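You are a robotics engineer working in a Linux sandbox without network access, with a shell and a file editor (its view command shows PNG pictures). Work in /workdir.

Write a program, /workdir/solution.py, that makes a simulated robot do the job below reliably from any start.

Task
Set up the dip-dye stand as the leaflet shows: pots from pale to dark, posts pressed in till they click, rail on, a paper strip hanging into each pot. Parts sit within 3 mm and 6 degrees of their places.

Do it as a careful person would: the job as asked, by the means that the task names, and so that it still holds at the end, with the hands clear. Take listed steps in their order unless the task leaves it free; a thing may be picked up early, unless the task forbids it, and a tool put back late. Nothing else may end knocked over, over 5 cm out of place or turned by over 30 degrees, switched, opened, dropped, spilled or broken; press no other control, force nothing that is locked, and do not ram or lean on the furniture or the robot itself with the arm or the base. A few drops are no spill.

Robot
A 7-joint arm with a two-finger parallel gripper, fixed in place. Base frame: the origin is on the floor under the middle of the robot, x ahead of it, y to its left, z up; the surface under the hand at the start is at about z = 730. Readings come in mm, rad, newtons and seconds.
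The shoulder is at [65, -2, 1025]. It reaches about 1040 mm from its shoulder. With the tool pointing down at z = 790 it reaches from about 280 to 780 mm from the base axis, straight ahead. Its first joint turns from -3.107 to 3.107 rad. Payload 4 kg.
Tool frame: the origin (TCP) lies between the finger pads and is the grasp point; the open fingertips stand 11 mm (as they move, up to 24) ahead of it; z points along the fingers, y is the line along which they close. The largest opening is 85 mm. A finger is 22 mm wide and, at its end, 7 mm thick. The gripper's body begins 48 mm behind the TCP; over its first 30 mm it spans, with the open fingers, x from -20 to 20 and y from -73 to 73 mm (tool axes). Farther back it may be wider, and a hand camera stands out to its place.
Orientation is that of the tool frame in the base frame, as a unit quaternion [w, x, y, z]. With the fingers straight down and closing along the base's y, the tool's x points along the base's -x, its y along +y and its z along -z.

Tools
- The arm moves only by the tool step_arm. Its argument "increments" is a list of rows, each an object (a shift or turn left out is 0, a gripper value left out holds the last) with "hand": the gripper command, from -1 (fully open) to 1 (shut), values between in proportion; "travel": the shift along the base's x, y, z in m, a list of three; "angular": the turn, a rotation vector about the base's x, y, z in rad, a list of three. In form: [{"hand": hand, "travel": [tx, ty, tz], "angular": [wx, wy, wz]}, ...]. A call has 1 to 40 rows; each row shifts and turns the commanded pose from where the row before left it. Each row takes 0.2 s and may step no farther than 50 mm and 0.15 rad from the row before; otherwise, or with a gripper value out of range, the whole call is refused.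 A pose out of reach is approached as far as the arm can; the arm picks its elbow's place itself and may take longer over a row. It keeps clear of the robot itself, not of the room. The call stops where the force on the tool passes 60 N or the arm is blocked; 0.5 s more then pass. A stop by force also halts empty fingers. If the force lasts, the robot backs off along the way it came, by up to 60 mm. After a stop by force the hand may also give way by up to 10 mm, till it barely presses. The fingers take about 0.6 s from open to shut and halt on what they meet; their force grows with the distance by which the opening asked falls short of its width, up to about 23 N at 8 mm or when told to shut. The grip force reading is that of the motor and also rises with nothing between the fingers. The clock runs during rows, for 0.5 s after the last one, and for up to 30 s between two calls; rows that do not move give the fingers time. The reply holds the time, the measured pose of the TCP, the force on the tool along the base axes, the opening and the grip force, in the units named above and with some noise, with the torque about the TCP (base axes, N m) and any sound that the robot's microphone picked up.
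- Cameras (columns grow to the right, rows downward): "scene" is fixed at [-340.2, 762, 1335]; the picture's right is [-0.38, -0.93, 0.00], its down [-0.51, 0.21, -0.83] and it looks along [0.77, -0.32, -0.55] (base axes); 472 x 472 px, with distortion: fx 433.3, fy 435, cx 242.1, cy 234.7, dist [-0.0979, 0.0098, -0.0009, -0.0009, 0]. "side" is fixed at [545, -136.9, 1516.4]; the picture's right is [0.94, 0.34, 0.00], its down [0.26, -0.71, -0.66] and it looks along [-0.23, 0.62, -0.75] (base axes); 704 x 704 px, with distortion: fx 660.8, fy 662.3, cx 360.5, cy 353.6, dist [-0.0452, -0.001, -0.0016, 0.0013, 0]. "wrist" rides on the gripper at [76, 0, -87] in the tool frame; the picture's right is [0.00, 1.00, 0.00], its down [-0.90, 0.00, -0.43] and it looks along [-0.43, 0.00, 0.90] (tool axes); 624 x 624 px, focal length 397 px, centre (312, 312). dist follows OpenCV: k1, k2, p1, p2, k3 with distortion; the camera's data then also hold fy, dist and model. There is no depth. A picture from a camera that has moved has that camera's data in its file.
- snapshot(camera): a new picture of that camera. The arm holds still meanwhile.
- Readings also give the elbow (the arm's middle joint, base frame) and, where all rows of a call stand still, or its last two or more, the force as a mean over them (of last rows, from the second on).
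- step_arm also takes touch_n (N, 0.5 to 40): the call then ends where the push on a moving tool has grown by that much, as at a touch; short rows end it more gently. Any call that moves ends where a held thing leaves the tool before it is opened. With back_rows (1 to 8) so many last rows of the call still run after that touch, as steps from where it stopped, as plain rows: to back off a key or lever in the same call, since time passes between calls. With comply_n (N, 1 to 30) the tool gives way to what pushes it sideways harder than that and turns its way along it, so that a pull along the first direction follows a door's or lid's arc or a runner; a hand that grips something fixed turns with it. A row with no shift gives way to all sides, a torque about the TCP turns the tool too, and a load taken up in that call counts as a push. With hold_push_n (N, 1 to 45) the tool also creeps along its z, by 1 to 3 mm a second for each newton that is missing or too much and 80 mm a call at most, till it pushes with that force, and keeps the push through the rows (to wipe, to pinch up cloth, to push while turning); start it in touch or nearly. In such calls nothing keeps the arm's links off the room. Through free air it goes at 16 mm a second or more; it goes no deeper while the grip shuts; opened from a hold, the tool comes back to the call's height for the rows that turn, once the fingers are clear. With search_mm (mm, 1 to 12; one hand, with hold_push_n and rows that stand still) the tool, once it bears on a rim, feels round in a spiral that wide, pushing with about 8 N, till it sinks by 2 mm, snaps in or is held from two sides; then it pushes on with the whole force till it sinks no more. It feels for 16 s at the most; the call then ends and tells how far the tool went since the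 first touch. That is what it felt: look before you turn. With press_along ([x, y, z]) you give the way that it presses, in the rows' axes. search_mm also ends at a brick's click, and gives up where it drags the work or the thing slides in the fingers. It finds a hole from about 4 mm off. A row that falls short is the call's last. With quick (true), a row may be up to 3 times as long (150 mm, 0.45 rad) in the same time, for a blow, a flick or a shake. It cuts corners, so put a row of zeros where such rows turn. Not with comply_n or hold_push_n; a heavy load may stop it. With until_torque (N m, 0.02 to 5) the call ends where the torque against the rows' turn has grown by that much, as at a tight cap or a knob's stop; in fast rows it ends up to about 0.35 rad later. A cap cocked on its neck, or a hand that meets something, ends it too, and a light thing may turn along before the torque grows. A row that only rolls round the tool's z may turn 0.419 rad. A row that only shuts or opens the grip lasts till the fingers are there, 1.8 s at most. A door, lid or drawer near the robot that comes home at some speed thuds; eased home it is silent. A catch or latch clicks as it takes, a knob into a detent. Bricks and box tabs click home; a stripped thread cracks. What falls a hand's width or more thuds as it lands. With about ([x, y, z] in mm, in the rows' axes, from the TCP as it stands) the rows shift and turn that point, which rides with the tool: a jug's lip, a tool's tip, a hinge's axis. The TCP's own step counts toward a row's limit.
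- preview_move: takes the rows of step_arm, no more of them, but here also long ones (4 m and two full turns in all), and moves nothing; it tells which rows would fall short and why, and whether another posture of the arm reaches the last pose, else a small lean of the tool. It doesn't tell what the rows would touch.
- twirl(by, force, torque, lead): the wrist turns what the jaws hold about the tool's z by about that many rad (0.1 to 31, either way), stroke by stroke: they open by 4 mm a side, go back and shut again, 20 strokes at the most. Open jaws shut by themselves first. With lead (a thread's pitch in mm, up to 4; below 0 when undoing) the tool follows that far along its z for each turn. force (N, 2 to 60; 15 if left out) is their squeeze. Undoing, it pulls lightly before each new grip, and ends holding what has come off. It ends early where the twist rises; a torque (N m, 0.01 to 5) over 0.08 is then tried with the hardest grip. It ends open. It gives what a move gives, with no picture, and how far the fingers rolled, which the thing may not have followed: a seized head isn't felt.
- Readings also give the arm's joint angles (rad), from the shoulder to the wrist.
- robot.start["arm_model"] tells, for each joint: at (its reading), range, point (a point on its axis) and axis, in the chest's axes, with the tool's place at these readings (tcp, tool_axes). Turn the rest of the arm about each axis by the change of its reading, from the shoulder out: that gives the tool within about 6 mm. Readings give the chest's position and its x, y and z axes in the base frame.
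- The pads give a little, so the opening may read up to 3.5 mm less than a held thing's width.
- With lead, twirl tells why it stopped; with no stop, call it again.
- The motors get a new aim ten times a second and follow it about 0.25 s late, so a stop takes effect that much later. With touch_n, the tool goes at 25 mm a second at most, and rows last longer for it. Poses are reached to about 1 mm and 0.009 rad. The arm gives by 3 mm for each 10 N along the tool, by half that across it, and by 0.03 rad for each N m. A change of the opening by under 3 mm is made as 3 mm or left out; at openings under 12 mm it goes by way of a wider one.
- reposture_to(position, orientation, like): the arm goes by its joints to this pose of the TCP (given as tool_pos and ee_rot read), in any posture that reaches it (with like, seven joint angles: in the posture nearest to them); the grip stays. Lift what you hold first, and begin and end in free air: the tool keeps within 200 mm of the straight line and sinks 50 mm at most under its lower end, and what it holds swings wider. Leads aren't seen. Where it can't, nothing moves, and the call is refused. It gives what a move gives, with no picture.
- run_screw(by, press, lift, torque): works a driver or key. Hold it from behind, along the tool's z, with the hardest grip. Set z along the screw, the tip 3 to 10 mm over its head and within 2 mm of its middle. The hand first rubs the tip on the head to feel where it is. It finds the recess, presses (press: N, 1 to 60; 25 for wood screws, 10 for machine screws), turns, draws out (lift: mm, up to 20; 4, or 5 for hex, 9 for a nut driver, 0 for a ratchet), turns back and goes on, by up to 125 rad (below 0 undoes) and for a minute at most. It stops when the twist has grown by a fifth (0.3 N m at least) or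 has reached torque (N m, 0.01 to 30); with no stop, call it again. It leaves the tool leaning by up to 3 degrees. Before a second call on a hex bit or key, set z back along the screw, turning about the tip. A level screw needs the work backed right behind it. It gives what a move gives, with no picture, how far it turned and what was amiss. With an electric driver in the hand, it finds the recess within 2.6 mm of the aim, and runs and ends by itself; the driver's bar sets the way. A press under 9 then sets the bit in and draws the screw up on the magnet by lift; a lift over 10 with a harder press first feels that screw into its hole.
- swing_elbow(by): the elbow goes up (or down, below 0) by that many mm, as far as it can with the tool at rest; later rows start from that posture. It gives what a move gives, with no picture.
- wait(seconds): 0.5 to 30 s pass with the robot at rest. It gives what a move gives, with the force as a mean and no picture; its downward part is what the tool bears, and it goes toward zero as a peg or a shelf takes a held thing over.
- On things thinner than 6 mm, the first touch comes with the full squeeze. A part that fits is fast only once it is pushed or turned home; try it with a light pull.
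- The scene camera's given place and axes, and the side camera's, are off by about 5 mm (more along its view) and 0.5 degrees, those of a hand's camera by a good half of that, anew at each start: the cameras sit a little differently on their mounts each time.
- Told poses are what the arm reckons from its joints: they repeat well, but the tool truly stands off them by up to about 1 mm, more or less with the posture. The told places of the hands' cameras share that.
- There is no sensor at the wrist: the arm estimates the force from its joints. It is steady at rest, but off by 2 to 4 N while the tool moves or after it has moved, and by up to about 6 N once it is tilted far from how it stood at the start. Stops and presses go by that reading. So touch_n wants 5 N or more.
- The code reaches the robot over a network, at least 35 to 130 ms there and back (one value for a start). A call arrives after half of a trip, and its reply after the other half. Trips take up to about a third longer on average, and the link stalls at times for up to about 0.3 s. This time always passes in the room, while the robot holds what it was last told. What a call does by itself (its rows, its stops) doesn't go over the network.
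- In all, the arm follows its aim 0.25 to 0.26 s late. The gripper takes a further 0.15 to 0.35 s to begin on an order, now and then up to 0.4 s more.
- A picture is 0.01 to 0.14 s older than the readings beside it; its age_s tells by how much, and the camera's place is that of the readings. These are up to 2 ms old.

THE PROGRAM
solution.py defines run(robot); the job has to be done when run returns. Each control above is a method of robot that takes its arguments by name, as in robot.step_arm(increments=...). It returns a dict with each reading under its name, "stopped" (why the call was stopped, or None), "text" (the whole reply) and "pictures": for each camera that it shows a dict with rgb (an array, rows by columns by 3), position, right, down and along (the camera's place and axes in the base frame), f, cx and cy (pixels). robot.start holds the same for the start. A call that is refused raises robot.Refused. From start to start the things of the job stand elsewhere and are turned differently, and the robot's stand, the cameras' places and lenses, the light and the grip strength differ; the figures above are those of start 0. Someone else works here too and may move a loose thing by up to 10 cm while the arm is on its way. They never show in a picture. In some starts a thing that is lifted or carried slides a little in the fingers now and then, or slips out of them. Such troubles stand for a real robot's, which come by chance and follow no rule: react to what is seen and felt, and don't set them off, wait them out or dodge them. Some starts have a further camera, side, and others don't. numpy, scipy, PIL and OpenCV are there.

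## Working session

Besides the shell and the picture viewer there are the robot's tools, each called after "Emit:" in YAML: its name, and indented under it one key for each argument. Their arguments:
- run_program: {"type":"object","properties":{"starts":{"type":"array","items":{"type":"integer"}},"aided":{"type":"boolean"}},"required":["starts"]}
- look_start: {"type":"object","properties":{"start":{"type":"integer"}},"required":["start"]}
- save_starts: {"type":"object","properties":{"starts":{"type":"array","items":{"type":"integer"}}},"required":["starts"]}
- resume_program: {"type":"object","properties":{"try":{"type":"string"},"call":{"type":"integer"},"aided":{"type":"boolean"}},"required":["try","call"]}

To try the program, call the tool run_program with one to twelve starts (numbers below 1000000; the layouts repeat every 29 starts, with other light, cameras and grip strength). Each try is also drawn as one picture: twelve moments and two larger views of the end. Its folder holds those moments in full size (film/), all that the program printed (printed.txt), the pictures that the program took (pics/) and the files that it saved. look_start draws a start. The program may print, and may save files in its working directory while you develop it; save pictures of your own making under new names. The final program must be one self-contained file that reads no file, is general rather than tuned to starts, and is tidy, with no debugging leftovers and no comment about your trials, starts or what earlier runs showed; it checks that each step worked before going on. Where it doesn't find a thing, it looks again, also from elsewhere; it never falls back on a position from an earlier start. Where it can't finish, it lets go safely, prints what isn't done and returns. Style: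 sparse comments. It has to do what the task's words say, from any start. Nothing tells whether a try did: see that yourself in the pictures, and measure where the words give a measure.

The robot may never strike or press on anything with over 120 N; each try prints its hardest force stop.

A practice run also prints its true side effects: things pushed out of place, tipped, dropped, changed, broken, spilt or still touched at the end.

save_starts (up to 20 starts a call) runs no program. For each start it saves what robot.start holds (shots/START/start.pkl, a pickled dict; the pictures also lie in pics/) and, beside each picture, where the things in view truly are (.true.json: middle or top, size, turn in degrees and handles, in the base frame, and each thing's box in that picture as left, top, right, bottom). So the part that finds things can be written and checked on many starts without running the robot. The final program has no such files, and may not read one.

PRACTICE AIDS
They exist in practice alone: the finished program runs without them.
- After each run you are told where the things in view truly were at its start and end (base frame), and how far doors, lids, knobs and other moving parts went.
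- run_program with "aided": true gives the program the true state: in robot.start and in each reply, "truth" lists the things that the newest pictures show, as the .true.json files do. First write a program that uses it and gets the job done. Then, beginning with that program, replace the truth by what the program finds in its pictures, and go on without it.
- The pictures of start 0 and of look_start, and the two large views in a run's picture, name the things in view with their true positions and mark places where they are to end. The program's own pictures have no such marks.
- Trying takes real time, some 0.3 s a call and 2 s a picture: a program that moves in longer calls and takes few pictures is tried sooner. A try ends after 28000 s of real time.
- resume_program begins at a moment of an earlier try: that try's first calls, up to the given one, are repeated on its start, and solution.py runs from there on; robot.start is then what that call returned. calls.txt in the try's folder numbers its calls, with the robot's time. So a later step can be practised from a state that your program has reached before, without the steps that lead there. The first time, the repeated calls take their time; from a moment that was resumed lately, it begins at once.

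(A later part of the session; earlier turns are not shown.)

```bash
cd /workdir && cat src/e_parts.py
```

```text
def facing(pose):
    """The same pose or its half turn, whichever the wrist reaches better."""
    return pose.turned(np.pi * round(wrap(azimuth(pose.p) + 0.5 - pose.yaw) / np.pi))


class Thing:
    """What is looked for and grasped.

    Its edges prove it if that share of them agrees. At its skin points it has its tone: hue in degrees,
    saturation and brightness. A wide search looks for its outline at these yaws and slopes.
    """
    spare, keyed = 0.0, False
    middle, yaws, slopes, freedom = 0.0, (0.0,), (0.0,), spread(3, 6, 3, 4)

    def colour(self, picture, pose):
        return picture.colour(pose(self.skin))

    def mismatch(self, rgb):
        (red, green, blue), (hue, saturation, brightness) = rgb, self.tone
        off_hue = wrap(np.arctan2(np.sqrt(3) * (green - blue), 2 * red - green - blue) - np.radians(hue))
        own = np.ptp(rgb) / max(rgb)
        return (off_hue * min(saturation, own) / 0.07) ** 2 + ((own - saturation) / 0.12) ** 2 + (np.log(max(rgb) / brightness) / 0.25) ** 2

    def resembles(self, picture, pose):
        return True

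    def credit(self, pictures, pose):
        """How well these pictures bear out a pose that was fitted to them."""
        colours = [self.colour(picture, pose) for picture in pictures if self.resembles(picture, pose)]
        mismatches = [self.mismatch(rgb) for rgb in colours if rgb is not None]
        return pose.support - 0.02 * np.median(mismatches or 100) - 0.4 * max(0.65 - pose.seen, 0)


class Lying(Thing):
    """A way in which a post or a strip can lie, with its axis rise over the ground."""
    hover, draw, spare, proof, keyed = 60.0, 40.0, 6.0, 0.55, True
    middle, yaws, slopes = 45.0, np.radians(np.arange(0, 360, 5)), np.radians(np.arange(-66, 67, 6))
    heights, freedom = (25, 80, 135), np.r_[4, 4, 6, np.radians([0.1, 8, 4])]

    def __init__(self, edges, outline, tone, rise, width, squeeze, grips, roll=0.0):
        self.edges, self.outline, self.tone = edges, outline, tone
        self.skin = block(range(28, 80, 3), (0,), (10 if roll else 0,))
        self.rise, self.width, self.squeeze, self.grips, self.roll = rise, width, squeeze, grips, roll
        self.opening = width + 12

    def tool_for(self, pose, along, heading, lean):
        R = pose.unrolled().R @ attitude(heading, lean)
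        tip = pose([along, 0, 2 + 11 * abs(np.sin(lean)) - self.rise])
        return Pose(tip - fingertip(self.width) * R[:, 2], R)

    def low_grasp(self, pose):
        """The grasp from behind its head, with which it can be turned upright."""
        return self.tool_for(pose, 12, 0, np.radians(65))


class Part(Thing):
    """A part's x axis is the heading of the hand that holds it.

    pad is the point of the tool that goes to its point grip; feet are the points that enter its place,
    by entry; it is carried with them at level, and looked at gap over its place and back from it.
    If it strays, it may stand with its origin at one of the heights, or lie in one of the ways.
    """
    pad, grip = np.array([0, 0, 5.0]), np.array([0, 0, -12.0])
    lean, pace, gap, back, squeeze, leeway, unmoved = 15, 40, 14.0, 0.0, 0.0, 4.0, 0.87
    home, stored, heights, ways = (310, 0), (), (), ()

    def __init__(self, name, x, z, yaw):
        self.name, self.place = name, Pose.level(x, 0, z, yaw)

    def tool_for(self, pose):
        """The grasp with the least lean that the arm can also lift from."""
        turns = [pose.R @ attitude(0, lean) for lean in np.radians(np.arange(self.lean, 41 if self.lean else 1, 2))]
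        return min((Pose(pose(self.grip) - R @ self.pad, R) for R in turns), key=lambda tool: effort(tool, max(self.hover, self.draw)))

    @classmethod
    def obstacle(cls, pose):
        half, radius, top = cls.footprint
        return pose.lifted(top), half, radius

    def turned_for_grasp(self, pose, obstacles):
        """A round part may be taken from the side where the hand has room."""
        if self.keyed:
            return facing(pose)
        hand, ahead = hand_points(self.opening), pose.turned(azimuth(pose.p) - pose.yaw)

        def cost(swing):
            tool = self.tool_for(ahead.turned(swing))
            return 3 * abs(swing) - 2 * min(clearance(tool(hand), obstacles), 10) + effort(tool, self.hover)
        return ahead.turned(min(np.radians(np.arange(-90, 91, 10)), key=cost))

    def choose(self, found, pending):
        return found[0] if found else None

    def spot(self, picture, centre, holder):
        """Such parts where they are kept."""
        fits = [picture.fit(self.edges, holder @ Pose.level(*at, np.pi / 2), spread(1.5, 0.3, 0.3, 2), (4, 2.5, 2))
                for at in (self.stored if holder else ())]
        log('   in holder', [round(f.support, 2) for f in fits])  #DBG
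        return [pose for pose in fits if pose.support > 0.55]


class Pot(Part):
    width, opening, hover, draw, pace = 45.0, 63.0, 60.0, 20.0, 30
    feet, entry, slack, level = np.array([[0, 0, -POT_HEIGHT]]), SEAT_DEPTH, 0.7, TABLE + 104
    edges = outline = POT_EDGES
    held_edges, solids, proof, footprint = staticmethod(held_pot_edges), [POT_SOLID], 0.6, ((0, 0), 23, 0)
    home, heights, skin = (-320, 45), (68,), circle(0, 0, 0, 20, 40)[:, :3]
    TONES = [(62, 0.1, 220), (52, 0.82, 205), (29, 0.82, 215), (2, 0.7, 165), (6, 0.36, 82)]

    def __init__(self, name, index):
        super().__init__(name, SEATS[index], POT_HEIGHT - SEAT_DEPTH, 0)
        self.tone = self.TONES[index]

    def resembles(self, picture, pose):
        rgb = self.colour(picture, pose)
        log('   resembles', rgb, rgb is not None and [round(pot.mismatch(rgb)) for pot in POTS])  #DBG
        return rgb is not None and self.mismatch(rgb) < min(pot.mismatch(rgb) for pot in POTS) + 10

    def spot(self, picture, centre, holder):
        found = []
        for score, guess in picture.search(POT_EDGES, [*centre[:2], TABLE + 60], 260, count=10):
            pose = picture.fit(POT_EDGES, guess, spread(3, 3, 0.1, 0.1))
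            pose.colour = self.colour(picture, pose)
            if score > 0.3: log('   pot', round(score, 2), fmt(pose), pose.colour)  #DBG
            if score > 0.45 and pose.support > self.proof and pose.colour is not None:
                found.append(pose)
        return found

    def choose(self, found, pending):
        pots = [part for part in pending if isinstance(part, Pot)]
        costs = np.array([[pot.mismatch(pose.colour) for pose in found] for pot in pots]).reshape(len(pots), -1)
        log('   costs', costs.round(0).tolist())  #DBG
        return next((found[j] for i, j in zip(*linear_sum_assignment(costs)) if pots[i] is self and costs[i, j] < 40), None)


class Post(Part):
    width, opening, hover, draw, back = 18.0, 34.0, 75.0, 25.0, 16.0
    feet, entry, slack, level = np.array([[0, 0, -POST_BODY - PEG]]), PEG, 0.45, TABLE + 138
    edges = held_edges = staticmethod(post_edges)
    solids, proof, unmoved, footprint = [POST_SOLID], 0.5, 0.75, ((0, 0), 9, PIN)
    stored = [(-48, y, 109) for y in (-35, 35)]
    outline, heights = np.vstack([circle(0, 0, 0, 9, 28), circle(0, 0, PIN, 2.2, 8)]), (111,)
    tone, skin = (18, 0.2, 95), circle(0, 0, 0, 6.5, 16)[:, :3]
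    ways = [Lying(lying_post_edges, ended(lying_post_edges([43, 0, 1000]), 9, 0, POST_BODY), tone, 9, 18, 0, (12, 43, 74))]


class Rail(Part):
    width, opening, hover, draw, pace = 28.0, 45.0, 60.0, 15.0, 30
    pad, grip, lean = np.array([0, 0, 20.5]), np.array([0, 0, -6.0]), 0
    feet, entry, slack, level = np.array([[x, 0, -RAIL_HEIGHT] for x in (-POST_X, POST_X)]), PIN, 0.9, TABLE + 158
    edges = held_edges = outline = RAIL_EDGES
    solids, proof, unmoved, footprint = [RAIL_SOLID], 0.5, 0.55, ((176, 14), 0, 0)
    home, keyed, tone, skin = (15, 110), True, (16, 0.2, 105), block(range(-150, 151, 10), (-9, 9), (0,))
    heights, yaws, slopes = (25, 75), np.radians(np.arange(0, 180, 1.5)), np.radians(np.arange(-30, 31, 1.5))

    def spot(self, picture, centre, holder):
        guesses = picture.search(RAIL_EDGES, [*centre[:2], TABLE + RAIL_HEIGHT], 200, self.yaws, count=3)
        fits = [picture.fit(RAIL_EDGES, guess, spread(3, 0.5, 0.05, 1)) for _, guess in guesses]
        log('   rails', [(round(g[0], 2), fmt(f)) for g, f in zip(guesses, fits)])  #DBG
        return [pose for pose in fits if pose.support > 0.75 and pose.seen > 0.7][:1]


class Strip(Part):
    width, opening, squeeze, hover, draw = 27.5, 40.0, 21.5, 55.0, 96.0
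    pad, grip = np.array([-3, 0, 19.0]), np.array([0, 0, -10.0])
    feet, entry, slack, level = np.array([[0, 0, -STRIP_LENGTH]]), STRIP_LENGTH - CLIP_HEIGHT, 0.6, TABLE + 152
    edges, held_edges = staticmethod(clip_edges), staticmethod(held_strip_edges)
    solids, proof, gap, footprint = [CLIP_SOLID, BLADE_SOLID], 0.45, 28.0, ((6, 14), 0, 0)
    stored, keyed, leeway, unmoved = [(45, 42 * k, 120) for k in range(-2, 3)], True, 10.0, 0.7
    outline, heights, yaws = CLIP_EDGES, (125,), np.radians(np.arange(0, 180, 6))
    tone, skin = (33, 0.38, 195), block((-3, 0, 3), range(-10, 11, 4), (0,))
    ways = [Lying(FLAT_STRIP_EDGES, ended(FLAT_STRIP_EDGES, 10, 0, STRIP_LENGTH), (50, 0.03, 235), 6, 27.5, 21.5, (10,)),
            Lying(EDGEWISE_STRIP_EDGES, ended(EDGEWISE_STRIP_EDGES, 1.5, 0, STRIP_LENGTH), (50, 0.03, 200), 13, 12, 7, (10,), np.radians(35))]


POTS = [Pot(f'the {name} pot', i) for i, name in enumerate(('cream', 'yellow', 'orange', 'red', 'brown'))]
POSTS = [Post(f'the post at the {end} end', x, POST_BODY, np.pi / 2) for end, x in (('pale', -POST_X), ('dark', POST_X))]
RAIL = Rail('the rail', 0, POST_BODY + RAIL_HEIGHT, 0)
STRIPS = [Strip(f'strip {i + 1}', x, POST_BODY + RAIL_HEIGHT + CLIP_HEIGHT, np.pi / 2) for i, x in enumerate(SEATS)]
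PARTS = [*POTS, *POSTS, RAIL, *STRIPS]
```

```bash
cd /workdir && cat src/f_job.py
```

```text
SAFE = TABLE + 180
LOOKOUTS = [(0, 60), (-300, 20), (300, 20), (-160, -110), (160, -110), (-180, 170), (180, 170), (-480, 0), (480, 0)]


class Job:
    def __init__(self, robot):
        self.robot, self.arm = robot, Arm(robot)
        self.mount, self.calibrated = np.zeros(6), False
        self.base = self.holder = None
        self.placed, self.loose, self.lost, self.tried = set(), {}, {}, []
        self.held = self.hold = self.source = None

    def snap(self):
        reply = self.robot.snapshot(camera='wrist')
        keep(inspect.stack()[1].function, reply, tool=(self.arm.tool.p, self.arm.tool.R), width=self.arm.width, mount=self.mount, base=self.base and (self.base.p, self.base.R), hold=self.hold and (self.hold.p, self.hold.R))  #DBG
        return Picture(reply['pictures']['wrist'], self.mount)

    def fingers(self):
        return [self.arm.tool(solid) for solid in finger_solids(self.arm.width)]

    def solids(self, over=TABLE):
        """The bodies of the placed parts that reach over this height."""
        bodies = [(self.base @ part.place)(solid) for part in self.placed for solid in part.solids]
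        return [body for body in bodies if body[:, 2].max() > over]

    def others(self):
        """The kinds and poses of the parts that are placed or waiting."""
        return ([(type(part), self.base @ part.place) for part in self.placed]
                + [(kind, pose) for kind, poses in self.loose.items() for pose in poses])

    def obstacles(self):
        blocks = [(self.base, BASE_BLOCKS)] + [(self.holder, HOLDER_BLOCKS)] * bool(self.holder)
        return ([(frame @ Pose(top), half, 0) for frame, own in blocks for top, half in own]
                + [kind.obstacle(pose) for kind, pose in self.others()])

    def look_at(self, point, heading, distance):
        turns = [attitude(heading, lean) for lean in np.radians([*range(22, 51, 4), *range(18, -11, -4)])]
        self.arm.straighten()
        self.arm.travel(min((Pose(point - R @ (distance * CAMERA_AXIS + CAMERA_AT), R) for R in turns), key=effort), SAFE, opening=85)
        return self.snap().without(self.fingers())

    def survey(self, centre):
        """A picture from above, aimed short so that the fingers hide little round centre."""
        return self.look_at(centre - turn(azimuth(centre) * UP) @ [55, 0, 0], azimuth(centre), 380)

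    def guesses_at_base(self):
        """Where the base may be: by the fixed cameras, then by looking round with the hand's."""
        yaws = np.radians(np.arange(0, 360, 3))
        if self.base is not None:
            yield self.base.p
        for camera in ('scene', 'side'):
            if camera in self.robot.start['pictures']:
                picture = Picture(self.robot.snapshot(camera=camera)['pictures'][camera])
                for _, pose in picture.search(BASE_EDGES, [*self.robot.start['tool_pos'][:2], BASE_TOP], 600, yaws, 4.0):
                    log(' fixed', camera, _, fmt(pose))  #DBG
                    yield pose.p
        for swing in (0, -0.6, 0.6, -1.2, 1.2):
            yield turn((azimuth(self.robot.start['tool_pos']) + swing) * UP) @ [560, 0, BASE_TOP]

    def find_base(self):
        """Finds the base and, from four views of it, how the hand's camera sits."""
        for centre in self.guesses_at_base():
            pictures = [self.look_at(centre, azimuth(centre), 400)]
            found = pictures[0].search(BASE_EDGES, centre, 220, np.radians(np.arange(0, 360, 2)), 3.0)
            log(' base search', [(s, fmt(p)) for s, p in found])  #DBG
            if not found or found[0][0] < 0.3:
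                continue
            self.base = found[0][1]
            heading = facing(self.base.turned(np.pi / 2)).yaw
            pictures += [self.look_at(self.base.p, heading + swing, distance) for swing, distance in ((-1.2, 260), (0, 230), (1.2, 260))]
            mount, base, support = calibrate([picture.without(self.solids()) for picture in pictures], self.base)
            log(' calibrated', mount[:3], np.degrees(mount[3:]), fmt(base), support, true_of(base, 'base'))  #DBG
            if support > 0.7:
                self.mount, self.base, self.calibrated = mount, base, True
                return
        raise Missing('the base was not found')

    def site(self, picture, part):
        """Where the picture shows this part's place to be."""
        prior = Pose.level(*self.base.p[:2], BASE_TOP, self.base.yaw)
        base = picture.without(self.solids()).fit(BASE_EDGES, prior, spread(1.5, 0.5, 0.02, 0.3))
        log('   base', fmt(base), true_of(base, 'base'))  #DBG
        if base.support < 0.65:
            self.calibrated = False
            raise Trouble('the base is not where it was')
        self.base = base
        if isinstance(part, Strip):
            rail = picture.without(self.solids(RAIL_TOP + 10)).fit(RAIL_EDGES, base @ RAIL.place, spread(1, 0.5, 0.05, 0.3), (4, 2.5, 2))
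            log('   rail', fmt(rail), true_of(rail, 'slotted'))  #DBG
            if rail.support < 0.45:
                raise Trouble('the rail is not where it was')
            base = rail @ RAIL.place.inverse()
        return base @ part.place

    def is_new(self, part, pose):
        return all(pose.apart(other) > 12 for kind, other in self.others() if kind is type(part))

    def failures(self, part, pose):
        """How often such a part could not be picked up there."""
        return sum(kind is type(part) and pose.apart(other) < 6 for kind, other in self.tried)

    def take_stock(self, part, centre):
        """Notes the parts of this kind that wait near centre."""
        picture = self.survey(centre)
        if part.stored:
            self.holder = picture.locate(HOLDER_EDGES, centre, 220)
        self.loose[type(part)] = []
        self.loose[type(part)] = [pose for pose in part.spot(picture, centre, self.holder) if self.is_new(part, pose)]

    def hunt(self, part, centre):
        """This part where it has strayed to near centre, standing or lying, as seen from three sides; or None."""
        ground = Pose.level(*centre[:2], TABLE + 20, azimuth(centre))
        pictures = [self.look_at(ground([x, y, 0]), ground.yaw, 330) for x, y in ((0, -100), (-130, 0), (0, 100))]
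        best, top = None, 0
        for way, height in [(way, height) for way in [*part.ways, part] for height in way.heights]:
            views = Views([picture.without(self.solids(TABLE + height + 4)) for picture in pictures])
            for pose in views.strays(way, [*centre[:2], TABLE + height]):
                pose.way = way
                credit = way.credit(views.pictures, pose) - 0.1 * self.failures(part, pose)
                rank = credit + 0.2 * (way is not part)
                free = way is part or clearance(pose(way.skin), [(self.base, BASE_BLOCKS[0][1], 0)]) > 0
                if credit > 0.5: log('   stray', height, [part, *part.ways].index(way), fmt(pose), round(credit, 2), free, true_of(pose, part))  #DBG
                if credit > 0.58 and rank > top and free and self.is_new(part, pose):
                    best, top = pose, rank
            if top > 1:
                break
        return best

    def waiting(self, part):
        loose = self.loose.get(type(part), [])
        loose.sort(key=lambda pose: (self.failures(part, pose), np.linalg.norm(pose.p - SHOULDER)))
        pose = part.choose([pose for pose in loose if self.failures(part, pose) < 2], self.pending())
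        if pose:
            loose.remove(pose)
        return pose

    def searches(self, part):
        """What one way after the other of looking for this part turns up."""
        if part in self.lost:
            yield self.hunt(part, self.lost[part].p)
        yield self.waiting(part)
        for lookout in [part.home, *LOOKOUTS]:
            self.take_stock(part, self.base([*lookout, 20]))
            yield self.waiting(part)
            if part.stored and self.holder:
                break
        for lookout in LOOKOUTS:
            yield self.hunt(part, self.base([*lookout, 20]))
        raise Missing('it was not found')

    def recognise(self, thing, pose):
        picture = self.snap().without(self.fingers() + self.solids(pose.p[2]))
        seen = picture.fit(thing.edges, pose, spread(3, 3, 0.3, 3 if thing.keyed else 0.1), (10, 6, 4, 2.5, 2))
        log('   recognise', fmt(seen), (seen.p - pose.p).round(1), true_of(seen, CURRENT[0]))  #DBG
        if seen.support < thing.proof or seen.seen < 0.25 or not thing.resembles(picture, seen):
            self.loose.clear()
            raise Trouble('it is not where it was')
        return seen.settled()

    def grasp(self, thing, pose, tool_for):
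        """Takes hold of a part that stands, or lies, about at pose, and lifts it."""
        arm = self.arm
        arm.straighten()
        arm.travel(tool_for(pose).lifted(thing.hover), SAFE, opening=thing.opening)
        for _ in range(3):
            before, pose = pose, self.recognise(thing, pose)
            if pose.apart(before) < 1.5:
                break
        arm.approach(tool_for(pose), 7, thing.spare)
        pose = self.recognise(thing, pose)
        if np.linalg.norm(tool_for(pose).p - arm.tool.p) > 1.2:
            arm.approach(tool_for(pose), 3, thing.spare)
        arm.fingers(thing.squeeze)
        self.held, self.source, self.hold = thing, pose, arm.tool.inverse() @ pose
        self.hold.p[1] = 0
        self.feel_hold()
        arm.go(arm.aim.lifted(thing.draw), step=20)

    def trouble_with(self, tool, opening, room):
        """What speaks against bringing the hand to this pose: strain, and less than this room round it."""
        return effort(tool, 120) + 4 * max(room - clearance(tool(hand_points(opening)), self.obstacles()), 0)

    def lay_out(self, way, pose):
        """Moves a lying part to the emptied tray, with its head towards the robot, and tells where."""
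        arm, centre = self.arm, self.base([*Pot.home, 20])
        tray = self.survey(centre).locate(TRAY_EDGES, centre, 200)
        if tray is None:
            raise Trouble('the tray was not found')
        spots = [tray @ Pose.level(x, 0, TRAY_FLOOR + way.rise, yaw) @ Pose([-50, 0, 0]) for x in (-20, 20) for yaw in way.yaws]
        spot = min(spots, key=lambda spot: self.trouble_with(way.low_grasp(spot), way.opening, 25) + 30 * abs(wrap(spot.yaw - azimuth(spot.p))))
        grips = [(along, heading, lean) for along in way.grips for heading in (0, np.pi) for lean in np.radians(np.arange(-60, 61, 10))]
        grip = min(grips, key=lambda grip: self.trouble_with(way.tool_for(pose, *grip), way.opening, 10)
                   + self.trouble_with(way.tool_for(spot, *grip), way.opening, 10) + 5 * abs(grip[2]))
        log('   lay_out', fmt(spot), np.round(grip, 2), 'costs', self.trouble_with(way.low_grasp(spot), way.opening, 25), self.trouble_with(way.tool_for(pose, *grip), way.opening, 10), self.trouble_with(way.tool_for(spot, *grip), way.opening, 10))  #DBG
        if self.trouble_with(way.tool_for(pose, *grip), way.opening, 0) > 12:
            raise Trouble('the hand cannot get at it')
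        self.grasp(way, pose, lambda seen: way.tool_for(seen, *grip))
        goal = spot.nudged([0, 0, 0, way.roll, 0, 0]) @ self.hold.inverse()
        arm.travel(goal.lifted(20), SAFE + 15, step=40)
        arm.sink(28, 6, 28)
        self.let_go()
        return spot @ Pose([50, 0, 0])

    def fetch(self, part):
        """Takes the part by its head; a lying one is first moved if the hand has no room there."""
        for _ in range(4):
            pose = next(filter(None, self.searches(part)))
            way = pose.way or part
            self.tried.append((type(part), pose))
            if way is part:
                return self.grasp(part, part.turned_for_grasp(pose.settled(), self.obstacles()), part.tool_for)
            awkward = way.roll or pose.R[2, 0] > 0.05 or abs(wrap(pose.yaw - azimuth(pose.p))) > 1
            if awkward or self.trouble_with(way.low_grasp(pose), way.opening, 6) > 0:
                self.lost[part] = self.lay_out(way, pose)
                continue
            self.grasp(way, pose, way.low_grasp)
            self.held, self.source, self.hold = part, self.source @ FOOT_FIRST, self.hold @ FOOT_FIRST
            return None
        raise Trouble('it could not be picked up')

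    def holding(self):
        return self.held is not None and abs(self.arm.width - self.held.width) < 4

    def feel_hold(self):
        if not self.holding():
            raise Trouble('it is not in the fingers')

    def see_hold(self, picture, part):
        """Measures how the part sits in the fingers, where it may have slid or turned."""
        self.feel_hold()
        freedom = np.r_[2, 0.5, 2, np.radians([0.5, 2, 0.3])]
        expected = self.arm.tool @ self.hold
        seen = first = picture.fit(part.held_edges, expected, freedom)
        log('   held', fmt(seen), (expected.inverse() @ seen).p, np.degrees(turn_of(expected.R.T @ seen.R)), true_of(seen, part))  #DBG

        def worth(fit):
            off = expected.inverse() @ fit
            across, _, down = off(part.grip) - part.grip
            return (fit.support * min(fit.seen / max(first.seen, 0.01), 1)
                    - 0.065 * min(np.hypot(down / 2, off.tilt / 0.035), 3) - 0.01 * across ** 2)

        if seen.support < part.unmoved:
            slides = [expected @ Pose(part.grip + [0, 0, z], turn([0, pitch, 0])) @ Pose(-part.grip)
                      for z in range(-30, 13, 3) for pitch in np.radians(range(-12, 13, 2))]
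            seen = max([first] + [picture.fit(part.held_edges, slide, freedom, (5, 3, 2)) for slide in slides], key=worth)
            log('   slid', fmt(seen), (expected.inverse() @ seen).p, np.degrees(turn_of(expected.R.T @ seen.R)))  #DBG
        if seen.support < 0.4:
            raise Trouble('it cannot be made out in the fingers')
        self.hold = self.arm.tool.inverse() @ seen
        return picture.without(self.fingers() + [seen(solid) for solid in part.solids])

    def deliver(self, part):
        arm = self.arm

        def lookout(place):
            return place @ Pose([-part.back, 0, part.entry + part.gap]) @ self.hold.inverse()

        place = self.base @ part.place
        spare = part.level - place(part.feet[0])[2] - part.entry - part.gap
        usual = facing(place).yaw - place.yaw
        spin = min((usual, usual + np.pi), key=lambda spin: max(effort(lookout(place.turned(spin)), spare), 10))
        over = lookout(place.turned(spin)).lifted(spare)
        arm.travel(over, over.p[2], step=part.pace)
        for _ in range(9):
            place = self.site(self.see_hold(self.snap(), part), part).turned(spin)
            over = lookout(place)
            log('   miss', round(self.miss(over, part.feet), 2), 'above', round(arm.tool.p[2] - over.p[2], 1))  #DBG
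            if self.miss(over, part.feet) > 4 or arm.tool.p[2] > over.p[2] + 10:
                arm.go(over.lifted(max(arm.tool.p[2] - over.p[2], 0)), over, step=7, touch_n=8)
            elif self.seat(part, place @ self.hold.inverse()):
                return
            else:
                arm.go(arm.aim.lifted(over.p[2] - arm.tool.p[2]), over, step=15)
        raise Trouble('it would not go into its place')

    def miss(self, goal, points):
        """How far these points of the held part are to the side of where they would be with the tool at goal."""
        points = self.hold(points)
        return np.linalg.norm((goal(points) - self.arm.tool(points))[:, :2], axis=1).max()

    def align(self, goal, points, heights, slack):
        for height in heights:
            self.arm.steer(goal.lifted(height), self.hold(points.mean(0)))
            log('   steer', round(self.miss(goal, points), 2))  #DBG
            if self.miss(goal, points) < slack:
                break

    def seat(self, part, goal):
        """Lowers the part into its place and tells whether it went all the way."""
        arm = self.arm

        def short():
            return arm.tool.p[2] - goal.p[2]

        arm.go(goal.lifted(part.entry + 7), step=15)
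        self.align(goal, part.feet, part.entry + np.array([4, 3, 2.5, 2]), part.slack)
        arm.sink(short() + 6, 7, 10 if part.entry > 20 else 30)
        if part.leeway < short() < part.entry + 3 and not isinstance(part, Strip):
            log('   caught', round(short(), 1), 'miss', round(self.miss(goal, part.feet), 2))  #DBG
            arm.grope()
        self.feel_hold()
        log('   short', round(short(), 1), 'miss', round(self.miss(goal, part.feet), 2))  #DBG
        if short() > part.leeway:
            return False
        if isinstance(part, Strip):
            self.align(goal, part.grip[None], [short() + 1.5] * 3, 0.5)
        return True

    def press_home(self, part):
        """Presses a post that has not clicked yet with the shut fingertips on its pin."""
        arm = self.arm
        for force in (30, 40):
            if 'snap' in arm.heard:
                return
            place = facing(self.site(self.look(part), part))
            R = attitude(place.yaw, 0)
            over = Pose(place([0, 0, PIN + 8]) - R @ [0, 3, fingertip(0)], R)
            arm.travel(over.lifted(25), SAFE, opening=0)
            arm.go(over)
            arm.sink(35, force, 35)
            self.let_go()
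        if 'snap' not in arm.heard:
            raise Trouble('it did not click')

    def let_go(self):
        """Opens the fingers on what they hold and lifts the hand clear."""
        arm, rise = self.arm, 0
        if self.held is not None:
            arm.fingers(self.held.opening)
            rise = self.held.hover * (arm.aim.p[2] < SAFE)
            self.held = self.hold = None
        arm.go(within_reach(arm.aim.lifted(max(rise, SAFE - arm.aim.p[2]))), step=35)

    def sits(self, picture, part):
        place = self.site(picture.without([(self.base @ part.place)(solid) for solid in part.solids]), part)
        seen = picture.fit(part.edges, place, spread(2, 1, 0.5, 3 if part.keyed else 0.1))
        off = place.inverse() @ seen
        log('   sits', fmt(seen), off.p, np.degrees([off.yaw, off.tilt]), true_of(seen, part))  #DBG
        return seen.support > part.proof * 0.9 and np.linalg.norm(off.p) < 3 and max(abs(off.yaw), off.tilt) < np.radians(5.5)

    def look(self, part):
        place = facing(self.base @ part.place)
        return self.look_at(place.p, place.yaw, 330 if part is RAIL else 220)

    def install(self, part):
        lost = self.lost.get(part)
        if not (lost and lost.apart(self.base @ part.place) < 120 and self.sits(self.look(part), part)):
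            self.fetch(part)
            self.tried.pop()
            self.arm.heard = ''
            self.deliver(part)
            if isinstance(part, Post) and 'snap' not in self.arm.heard:
                self.arm.sink(18, 25, 18)
            self.let_go()
            self.lost[part] = self.base @ part.place
            if not self.sits(self.snap().without(self.fingers()), part):
                raise Trouble('it does not sit in its place')
        if isinstance(part, Post):
            self.press_home(part)
        self.placed.add(part)

    def review(self, stage):
        """Strikes those parts of a finished stage off the placed ones that no longer sit."""
        picture = self.look_at(self.base(stage[len(stage) // 2].place.p), facing(self.base.turned(np.pi / 2)).yaw, 260)
        self.placed -= {part for part in stage if not self.sits(picture, part)}

    def recover(self, part):
        """Puts back what is still held, or notes where it was lost."""
        arm = self.arm
        if self.holding():
            goal = self.source @ self.hold.inverse()
            try:
                arm.travel(goal.lifted(self.held.draw), max(part.level + np.linalg.norm(self.hold(part.feet.mean(0))), SAFE), step=part.pace)
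                arm.sink(self.held.draw + 5, 8)
            except Trouble:
                if self.holding():
                    return
        if self.held is not None:
            self.lost[part] = arm.tool
        self.let_go()

    def do(self, part):
        """Installs the part, trying anew after each trouble."""
        trouble = None
        for _ in range(7):
            log('PART', part.name, _); CURRENT[0] = part  #DBG
            try:
                if trouble:
                    self.recover(part)
                if self.held is not None:
                    continue
                if not self.calibrated:
                    self.find_base()
                self.install(part)
                if part in (POTS[-1], STRIPS[-1]):
                    self.review(POTS if part in POTS else STRIPS)
                return
            except Missing:
                raise
            except (Trouble, self.robot.Refused) as new:
                log('TROUBLE', new)  #DBG
                print('TROUBLE', part.name, new)  #DBG
                trouble = new
        raise Trouble(trouble)

    def pending(self):
        return [part for part in PARTS if part not in self.placed]


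def run(robot):
    job = Job(robot)
    job.placed = set(PARTS[:SKIP])  #DBG
    try:
        for _ in range(2 * len(PARTS)):
            if job.pending():
                job.do(job.pending()[0])
    except Trouble as trouble:
        print('Stopped:', trouble)
        with contextlib.suppress(Trouble, robot.Refused):
            job.recover(job.pending()[0] if job.pending() else STRIPS[-1])
    print('Not done: ' + ', '.join(part.name for part in job.pending()) if job.pending() else 'The stand is set up.')
```

```bash
cd /workdir && cat src/c_shapes.py src/dbg.py src/g_dbg.py; cat ed.py; cat rec.sh summ.sh
```

```text
# An edge is a row of: point, tangent, the way out of its face, and +1 or -1 if that face is the brighter or darker side.

def edge_rows(points, tangents, outs, shade):
    points = np.asarray(points, float)
    columns = [np.broadcast_to(c, points.shape) for c in (points, tangents, outs)]
    return np.column_stack(columns + [np.full(len(points), shade)])


def line(a, b, out, step, shade=0):
    a, b = np.array(a, float), np.array(b, float)
    length = np.linalg.norm(b - a)
    count = max(2, round(length / step))
    return edge_rows(a + np.outer((np.arange(count) + 0.5) / count, b - a), (b - a) / length, out, shade)


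def circle(x, y, z, radius, count, shade=0, hole=False):
    a = np.arange(count) * 2 * np.pi / count
    radial = np.column_stack([np.cos(a), np.sin(a), 0 * a])
    return edge_rows([x, y, z] + radius * radial, np.cross(UP, radial), -radial if hole else radial, shade)


def rectangle(x, y, z, length, width, step, shade=0, hole=False, corner=1.0, end_step=None):
    a, b, way = length / 2, width / 2, -1 if hole else 1
    sides = []
    for s in (-1, 1):
        sides.append(line([x - a + corner, y + s * b, z], [x + a - corner, y + s * b, z], [0, s * way, 0], step, shade))
        sides.append(line([x + s * a, y - b + corner, z], [x + s * a, y + b - corner, z], [s * way, 0, 0], end_step or step, shade))
    return np.vstack(sides)


def block(x, y, z):
    return np.array([[a, b, c] for a in x for b in y for c in z], float)


def cylinder(radius, low, high):
    return np.vstack([circle(0, 0, z, radius, 16)[:, :3] for z in (low, high)])


SEATS = PITCH * np.arange(-2, 3)
SWATCH_Y = -36.7
BASE_EDGES = np.vstack(
    [rectangle(0, 0, 0, 360, 96, 6, 1, end_step=3), rectangle(0, SWATCH_Y, 0, 350.4, 17.8, 8, -1, end_step=3)]
    + [circle(x, 0, 0, 22.9, 28, 1, hole=True) for x in SEATS]
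    + [circle(x, 0, 0, 6.4, 16, 1, hole=True) for x in (-POST_X, POST_X)]
    + [circle(x + s * 13.7, SWATCH_Y, 0, 6.3, 12, 1)[[0, 1, 11] if s > 0 else [5, 6, 7]] for x in SEATS[:4] for s in (-1, 1)])
RAIL_EDGES = np.vstack(
    [rectangle(0, 0, 0, 352, 28, 5, end_step=3)]
    + [rectangle(x, 0, 0, 23, 5, 3, hole=True, end_step=1) for x in SEATS]
    + [circle(x, 0, 0, 4.8, 12, hole=True) for x in (-POST_X, POST_X)])
POT_EDGES = np.vstack([circle(0, 0, -1.3, 22.9, 48), circle(0, 0, 0, 16.9, 48, hole=True)])
HOLDER_EDGES = np.vstack([rectangle(0, 0, 6, 160, 230, 7), rectangle(-48, 0, 24, 40, 120, 4), rectangle(45, 0, 100, 44, 220, 4)])
TRAY_EDGES = rectangle(0, 0, 12, 187, 227, 5, corner=10)
CLIP_EDGES = rectangle(0, 0, -0.5, 12.2, 27.0, 1, corner=2.0, end_step=1.5)

# The origins: base, rail, pot and clip at the middle of their tops, a post at its shoulder, holder and tray at their feet.
POT_HEIGHT, SEAT_DEPTH = 56.0, 10.0
POST_BODY, PEG, PIN = 86.0, 12.0, 18.0
RAIL_HEIGHT, CLIP_HEIGHT, STRIP_LENGTH = 12.0, 20.0, 108.0
TRAY_FLOOR, RAIL_TOP = 4.0, BASE_TOP + POST_BODY + RAIL_HEIGHT
# The middle of the top and the half sides of what the hand must keep clear of: base, leaflet and table; the holder's pieces.
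BASE_BLOCKS = [((0, 0, 0), (180, 48)), ((0, 400, 240), (260, 150)), ((0, 0, -34), (2000, 2000))]
HOLDER_BLOCKS = [((0, 0, 6), (80, 115)), ((-48, 0, 24), (20, 60)), ((45, 0, 100), (22, 110)), ((45, 0, 120), (14, 90))]
POT_SOLID = cylinder(24, -POT_HEIGHT, 0)
POST_SOLID = np.vstack([cylinder(10, -POST_BODY, 0), cylinder(5, 0, PIN)])
RAIL_SOLID = block((-177, 177), (-15, 15), (-RAIL_HEIGHT, 0))
CLIP_SOLID = block((-8, 8), (-15.5, 15.5), (-CLIP_HEIGHT, 0))
BLADE_SOLID = block((-2, 2), (-11, 11), (-STRIP_LENGTH, -CLIP_HEIGHT))


def mirrored(z, corners, step, shade=0):
    """A shape that is the same on both sides of the x axis, from the corners (x, y) of one side in rising x."""
    edges = []
    for (x0, y0), (x1, y1) in zip(corners, corners[1:]):
        out = np.array([y0 - y1, x1 - x0, 0]) / np.hypot(x1 - x0, y1 - y0)
        edges += [line([x0, s * y0, z], [x1, s * y1, z], out * [1, s, 1], step, shade) for s in (-1, 1)]
    return np.vstack(edges)


# A lying part keeps its origin, with x towards its foot.
FOOT_FIRST = Pose([0, 0, 0], turn([0, -np.pi / 2, 0]))
FLAT_STRIP_EDGES = np.vstack([mirrored(4, [(0, 0), (0, 12), (1.5, 13.5), (19, 13.5)], 2),
                              mirrored(1, [(23, 10.5), (102, 10.5), (108.3, 5.5), (108.3, 0)], 3, 1), mirrored(6, [(19.6, 8), (19.6, 0)], 2, -1)])
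EDGEWISE_STRIP_EDGES = np.vstack([rectangle(10, 0, 13, 20, 12, 1.5), mirrored(10, [(24, 1.5), (98, 1.5)], 3, 1)])


def ended(edges, half, low, high):
    """These edges, with crosswise ones that speak against sides which run on beyond low and high."""
    xs = np.r_[np.arange(low - 4, low - 44, -3.5), np.arange(high + 4, high + 44, 3.5)]
    return np.vstack([edges, edge_rows(block(xs, (-half, half), (0,)), [0, 1, 0], [1, 0, 0], 0)])


def flanks(eye, radius, low, high, step):
    """The two lines that bound an upright cylinder as seen from eye."""
    far = np.hypot(eye[0], eye[1])
    if far < radius + 5:
        return np.zeros((0, 10))
    front = np.array([eye[0], eye[1], 0]) / far
    outs = [front * radius / far + s * np.cross(UP, front) * np.sqrt(1 - (radius / far) ** 2) for s in (-1, 1)]
    return np.vstack([line(radius * out + low * UP, radius * out + high * UP, out, step) for out in outs])


def near_arc(eye, radius, z, count):
    rim = circle(0, 0, z, radius, count)
    return rim[rim[:, 6:9] @ eye > radius + 5]


def post_edges(eye):
    shoulder = circle(0, 0, 0, 9, 28)
    shoulder = shoulder[shoulder[:, 6:9] @ eye > -0.6 * np.hypot(eye[0], eye[1])]
    return np.vstack([shoulder, circle(0, 0, PIN, 2.2, 12), near_arc(eye, 9, 0.7 - POST_BODY, 56),
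                      flanks(eye, 9, -POST_BODY, -30, 4), flanks(eye, 4, 2, PIN - 5, 3)])


def lying_post_edges(eye):
    eye = FOOT_FIRST.inverse()(eye)
    edges = [flanks(eye, 9, 1 - POST_BODY, -1, 3.5), flanks(eye, 4, 2, PIN - 5, 2), flanks(eye, 6, 2 - POST_BODY - PEG, -POST_BODY - 3, 2)]
    for radius, z, end in ((2.2, PIN, 1), (8.8, 0, 1), (8.8, -POST_BODY, -1), (5.3, -POST_BODY - PEG, -1)):
        rim = circle(0, 0, z, radius, 16)
        rim = rim[(rim[:, 6:9] @ eye > 0) != (end * (eye[2] - z) > 0)]
        rim[:, 6:9] += end * UP
        edges.append(rim)
    edges = np.vstack(edges)
    return np.column_stack([FOOT_FIRST(edges[:, i:i + 3]) for i in (0, 3, 6)] + [edges[:, 9]])


def held_pot_edges(eye):
    """A pot's rim, with what shows of the dye's edge inside it."""
    dye = circle(0, 0, -15.6, 13.8, 48, hole=True)
    at_rim = dye[:, :2] + (eye[:2] - dye[:, :2]) * 15.6 / (eye[2] + 15.6)
    return np.vstack([POT_EDGES, dye[np.linalg.norm(at_rim, axis=1) < 14.5]])


def clip_edges(eye):
    """A clip's top, with the foot of the side that faces the eye."""
    side = np.sign(eye[0])
    foot = line([side * 5.7, -11, -CLIP_HEIGHT], [side * 5.7, 11, -CLIP_HEIGHT], [side, 0, 0], 3)
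    return np.vstack([CLIP_EDGES, foot]) if abs(eye[0]) > 25 else CLIP_EDGES


def held_strip_edges(eye):
    """The clip's rear edge and what shows of the paper under it."""
    shown = max(-CLIP_HEIGHT - 6.5 * (eye[2] + CLIP_HEIGHT) / max(eye[0] - 6.5, 1) - 5, -90)
    return np.vstack([line([-6, -11, -0.7], [-6, 11, -0.7], [-1, 0, 0], 2),
                      line([5.6, -7, -CLIP_HEIGHT], [5.6, 7, -CLIP_HEIGHT], [0, 0, -1], 2, -1),
                      line([1, -4, -STRIP_LENGTH], [1, 4, -STRIP_LENGTH], [0, 0, -1], 0.7)]
                     + [line([0.5, s * 10.05, -98], [0.5, s * 10.05, shown], [0, s, 0], 4) for s in (-1, 1)]
                     + [line([0.7, s * 5.8, 0.8 - STRIP_LENGTH], [0.7, s * 9.2, 4.2 - STRIP_LENGTH], [0, s, -1], 0.8) for s in (-1, 1)])


def fingertip(opening):
    """How far the fingertips stand ahead of the TCP."""
    return np.sqrt(57 ** 2 - (opening / 2 - 5) ** 2) - 32.5


def finger_solids(opening):
    tip, half = fingertip(opening), opening / 2
    solids = []
    for s in (-1, 1):
        solids.append(block((-12, 12), (s * half, s * (half + 9)), (tip - 38, tip + 1)))
        solids.append(block((-14, 14), (s * (half + 1), s * (half + 18)), (tip - 45, tip - 15)))
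        solids.append(np.vstack([block((-19, 19), (s * (half + 2), s * (half + 45)), (tip - 44,)), block((-19, 19), (s * 8, s * 73), (-60,))]))
    return solids + [block((-30, 19), (-45, 45), (-60, -54))]



def hand_points(opening):
    """Points all through the fingers, the gripper, its camera and the wrist."""
    def filled(*spans):
        return block(*[np.linspace(low, high, int(np.ceil((high - low) / 9)) + 1) for low, high in spans])

    tip, half = fingertip(opening), opening / 2
    side = np.vstack([filled((-11, 11), (half, half + 7), (tip - 38, tip)), filled((-13, 13), (half, half + 16), (tip - 45, tip - 20)),
                      filled((-19, 19), (half, half + 42), (-48, tip - 46))])
    return np.vstack([side, side * [1, -1, 1], filled((-20, 20), (-66, 66), (-78, -48)), filled((50, 100), (-24, 24), (-125, -75))]
                     + [circle(0, 0, z, 38 if z > -150 else 48, 24)[:, :3] for z in range(-80, -320, -10)])


def clearance(points, obstacles):
    """How far the points keep from obstacles, each a rounded block (pose of its top, half sides, radius) down to the table."""
    room = np.inf
    for top, half, radius in obstacles:
        local = top.inverse()(points)
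        beyond = np.abs(local[:, :2]) - half
        aside = np.linalg.norm(np.maximum(beyond, 0), axis=1) + np.minimum(beyond.max(1), 0) - radius
        room = min(room, np.maximum(aside, local[:, 2]).min())
    return room

import pickle, time, inspect
LOG = open('log.txt', 'w')
np.set_printoptions(suppress=True, linewidth=200, precision=2)
def log(*a): print(*a, file=LOG, flush=True)
KNOWN = ('clock', 'tool_pos', 'ee_rot', 'ft_force', 'wrist_torque', 'width', 'finger_force', 'joint angles', 'elbow', 'chest', 'joints allow')
def extra(reply):
    return ' | '.join(l for l in reply['text'].split('\n') if not l.startswith(KNOWN + ('mean force',))).replace('the force on the tool changed by as much as was asked', 'TOUCH').replace("; the commanded pose now lies on the row's line, as far along as the tool got", '')
COUNT = [0]
TRUTH = [[]]
SEEN = {}
def keep(name, reply, **more):
    COUNT[0] += 1
    r = {k: v for k, v in reply.items() if k != 'pictures'}
    r['pictures'] = {k: {a: (cv2.imencode('.png', b, [cv2.IMWRITE_PNG_COMPRESSION, 1])[1] if a == 'rgb' else b) for a, b in v.items()} for k, v in reply['pictures'].items()}
    r.update(more)
    pickle.dump(r, open('s%03d_%s.pkl' % (COUNT[0], name), 'wb'))
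    TRUTH[0] = [t for t in reply.get('truth', []) if 'yaw' in t]
    log('  PIC', COUNT[0], name)
    for t in TRUTH[0]:
        old = SEEN.setdefault(t['name'], [])
        if not any(np.linalg.norm(np.subtract(t['centre'], c)) < 4 for c in old):
            if len(old) >= {'paper strip': 5, 'rail post': 2}.get(t['name'], 1): log('   NEWPLACE', t['name'], t['centre'], t['yaw'], t['tilt'], 'was', old[-1])
            old.append(t['centre'])
def fmt(P): return '%s yaw %.2f tilt %.2f seen %.2f sup %.2f' % (P.p.round(1), np.degrees(P.yaw), np.degrees(P.tilt), getattr(P, 'seen', 0), getattr(P, 'support', 0))
def true_of(P, what):
    if not isinstance(what, str): what = {'Pot': 'pot', 'Post': 'post', 'Rail': 'slotted', 'Strip': 'paper'}[type(what).__name__]
    ts = [t for t in TRUTH[0] if what in t['name']]
    if not ts: return ''
    t = min(ts, key=lambda t: np.hypot(*(P.p[:2] - t['centre'][:2])))
    return 'TRUE %s %s yaw %s tilt %s' % (t['name'].split()[0], t['centre'], t['yaw'], t['tilt'])
SKIP = 0
CURRENT = [None]


RNG = np.random.default_rng()
DROPS = {int(RNG.integers(5, 7)), int(RNG.integers(8, 13))}
_deliver = Job.deliver
def deliver(self, part):
    k = PARTS.index(part)
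    if k in DROPS:
        DROPS.discard(k)
        arm = self.arm
        def cut(poses, opening=None, **o):
            del arm.send
            n = int(RNG.uniform() ** 1.5 * (len(poses) - 1))
            if n: arm.send(poses[:n])
            arm.send(poses[n:n + 3], part.opening + 5)
            arm.fingers(part.opening + 5)
            log('DROPPED', part.name, n, len(poses), self.base.inverse()(arm.tool.p).round())
            arm.width = 0
            raise Trouble('dropped')
        arm.send = cut
    return _deliver(self, part)
Job.deliver = deliver
def edit(path,*pairs):
    path='/workdir/src/'+path
    f=open(path).read()
    for a,b in pairs:
        if isinstance(a,tuple): i=f.index(a[0]); a=f[i:f.index(a[1],i)] if a[1] else f[i:]
        assert a in f,a
        f=f.replace(a,b)
    open(path,'w').write(f)
#!/bin/bash
# recovery digest
awk '/DROPPED|left the tool/{on=1} /^PART .* 0$/{if(on)print "   ...ok"; on=0} on' $1/log.txt | grep -E "${2:-DROPPED|PART|TROUBLE|stray|lay_out|recognise \[|held \[|slid|fingers|short|stopped in|TOUCH|sits|heard|ok$|locate}" | sed 's/ q \[.*\] t / t /; s/ err \[.* F / F /; s/np.float64//g; s/ \+/ /g; s/the commanded pose is now the measured one//' | cut -c1-${3:-190}
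#!/bin/bash
# usage: summ.sh RUNDIR pattern
grep -E "${2:-PART|TROUBLE|slid|caught|heard|stopped in}" $1/log.txt | sed 's/ q \[.*\] t / t /; s/ err \[.* F / F /; s/np.float64//g'| cut -c1-${3:-200}
```

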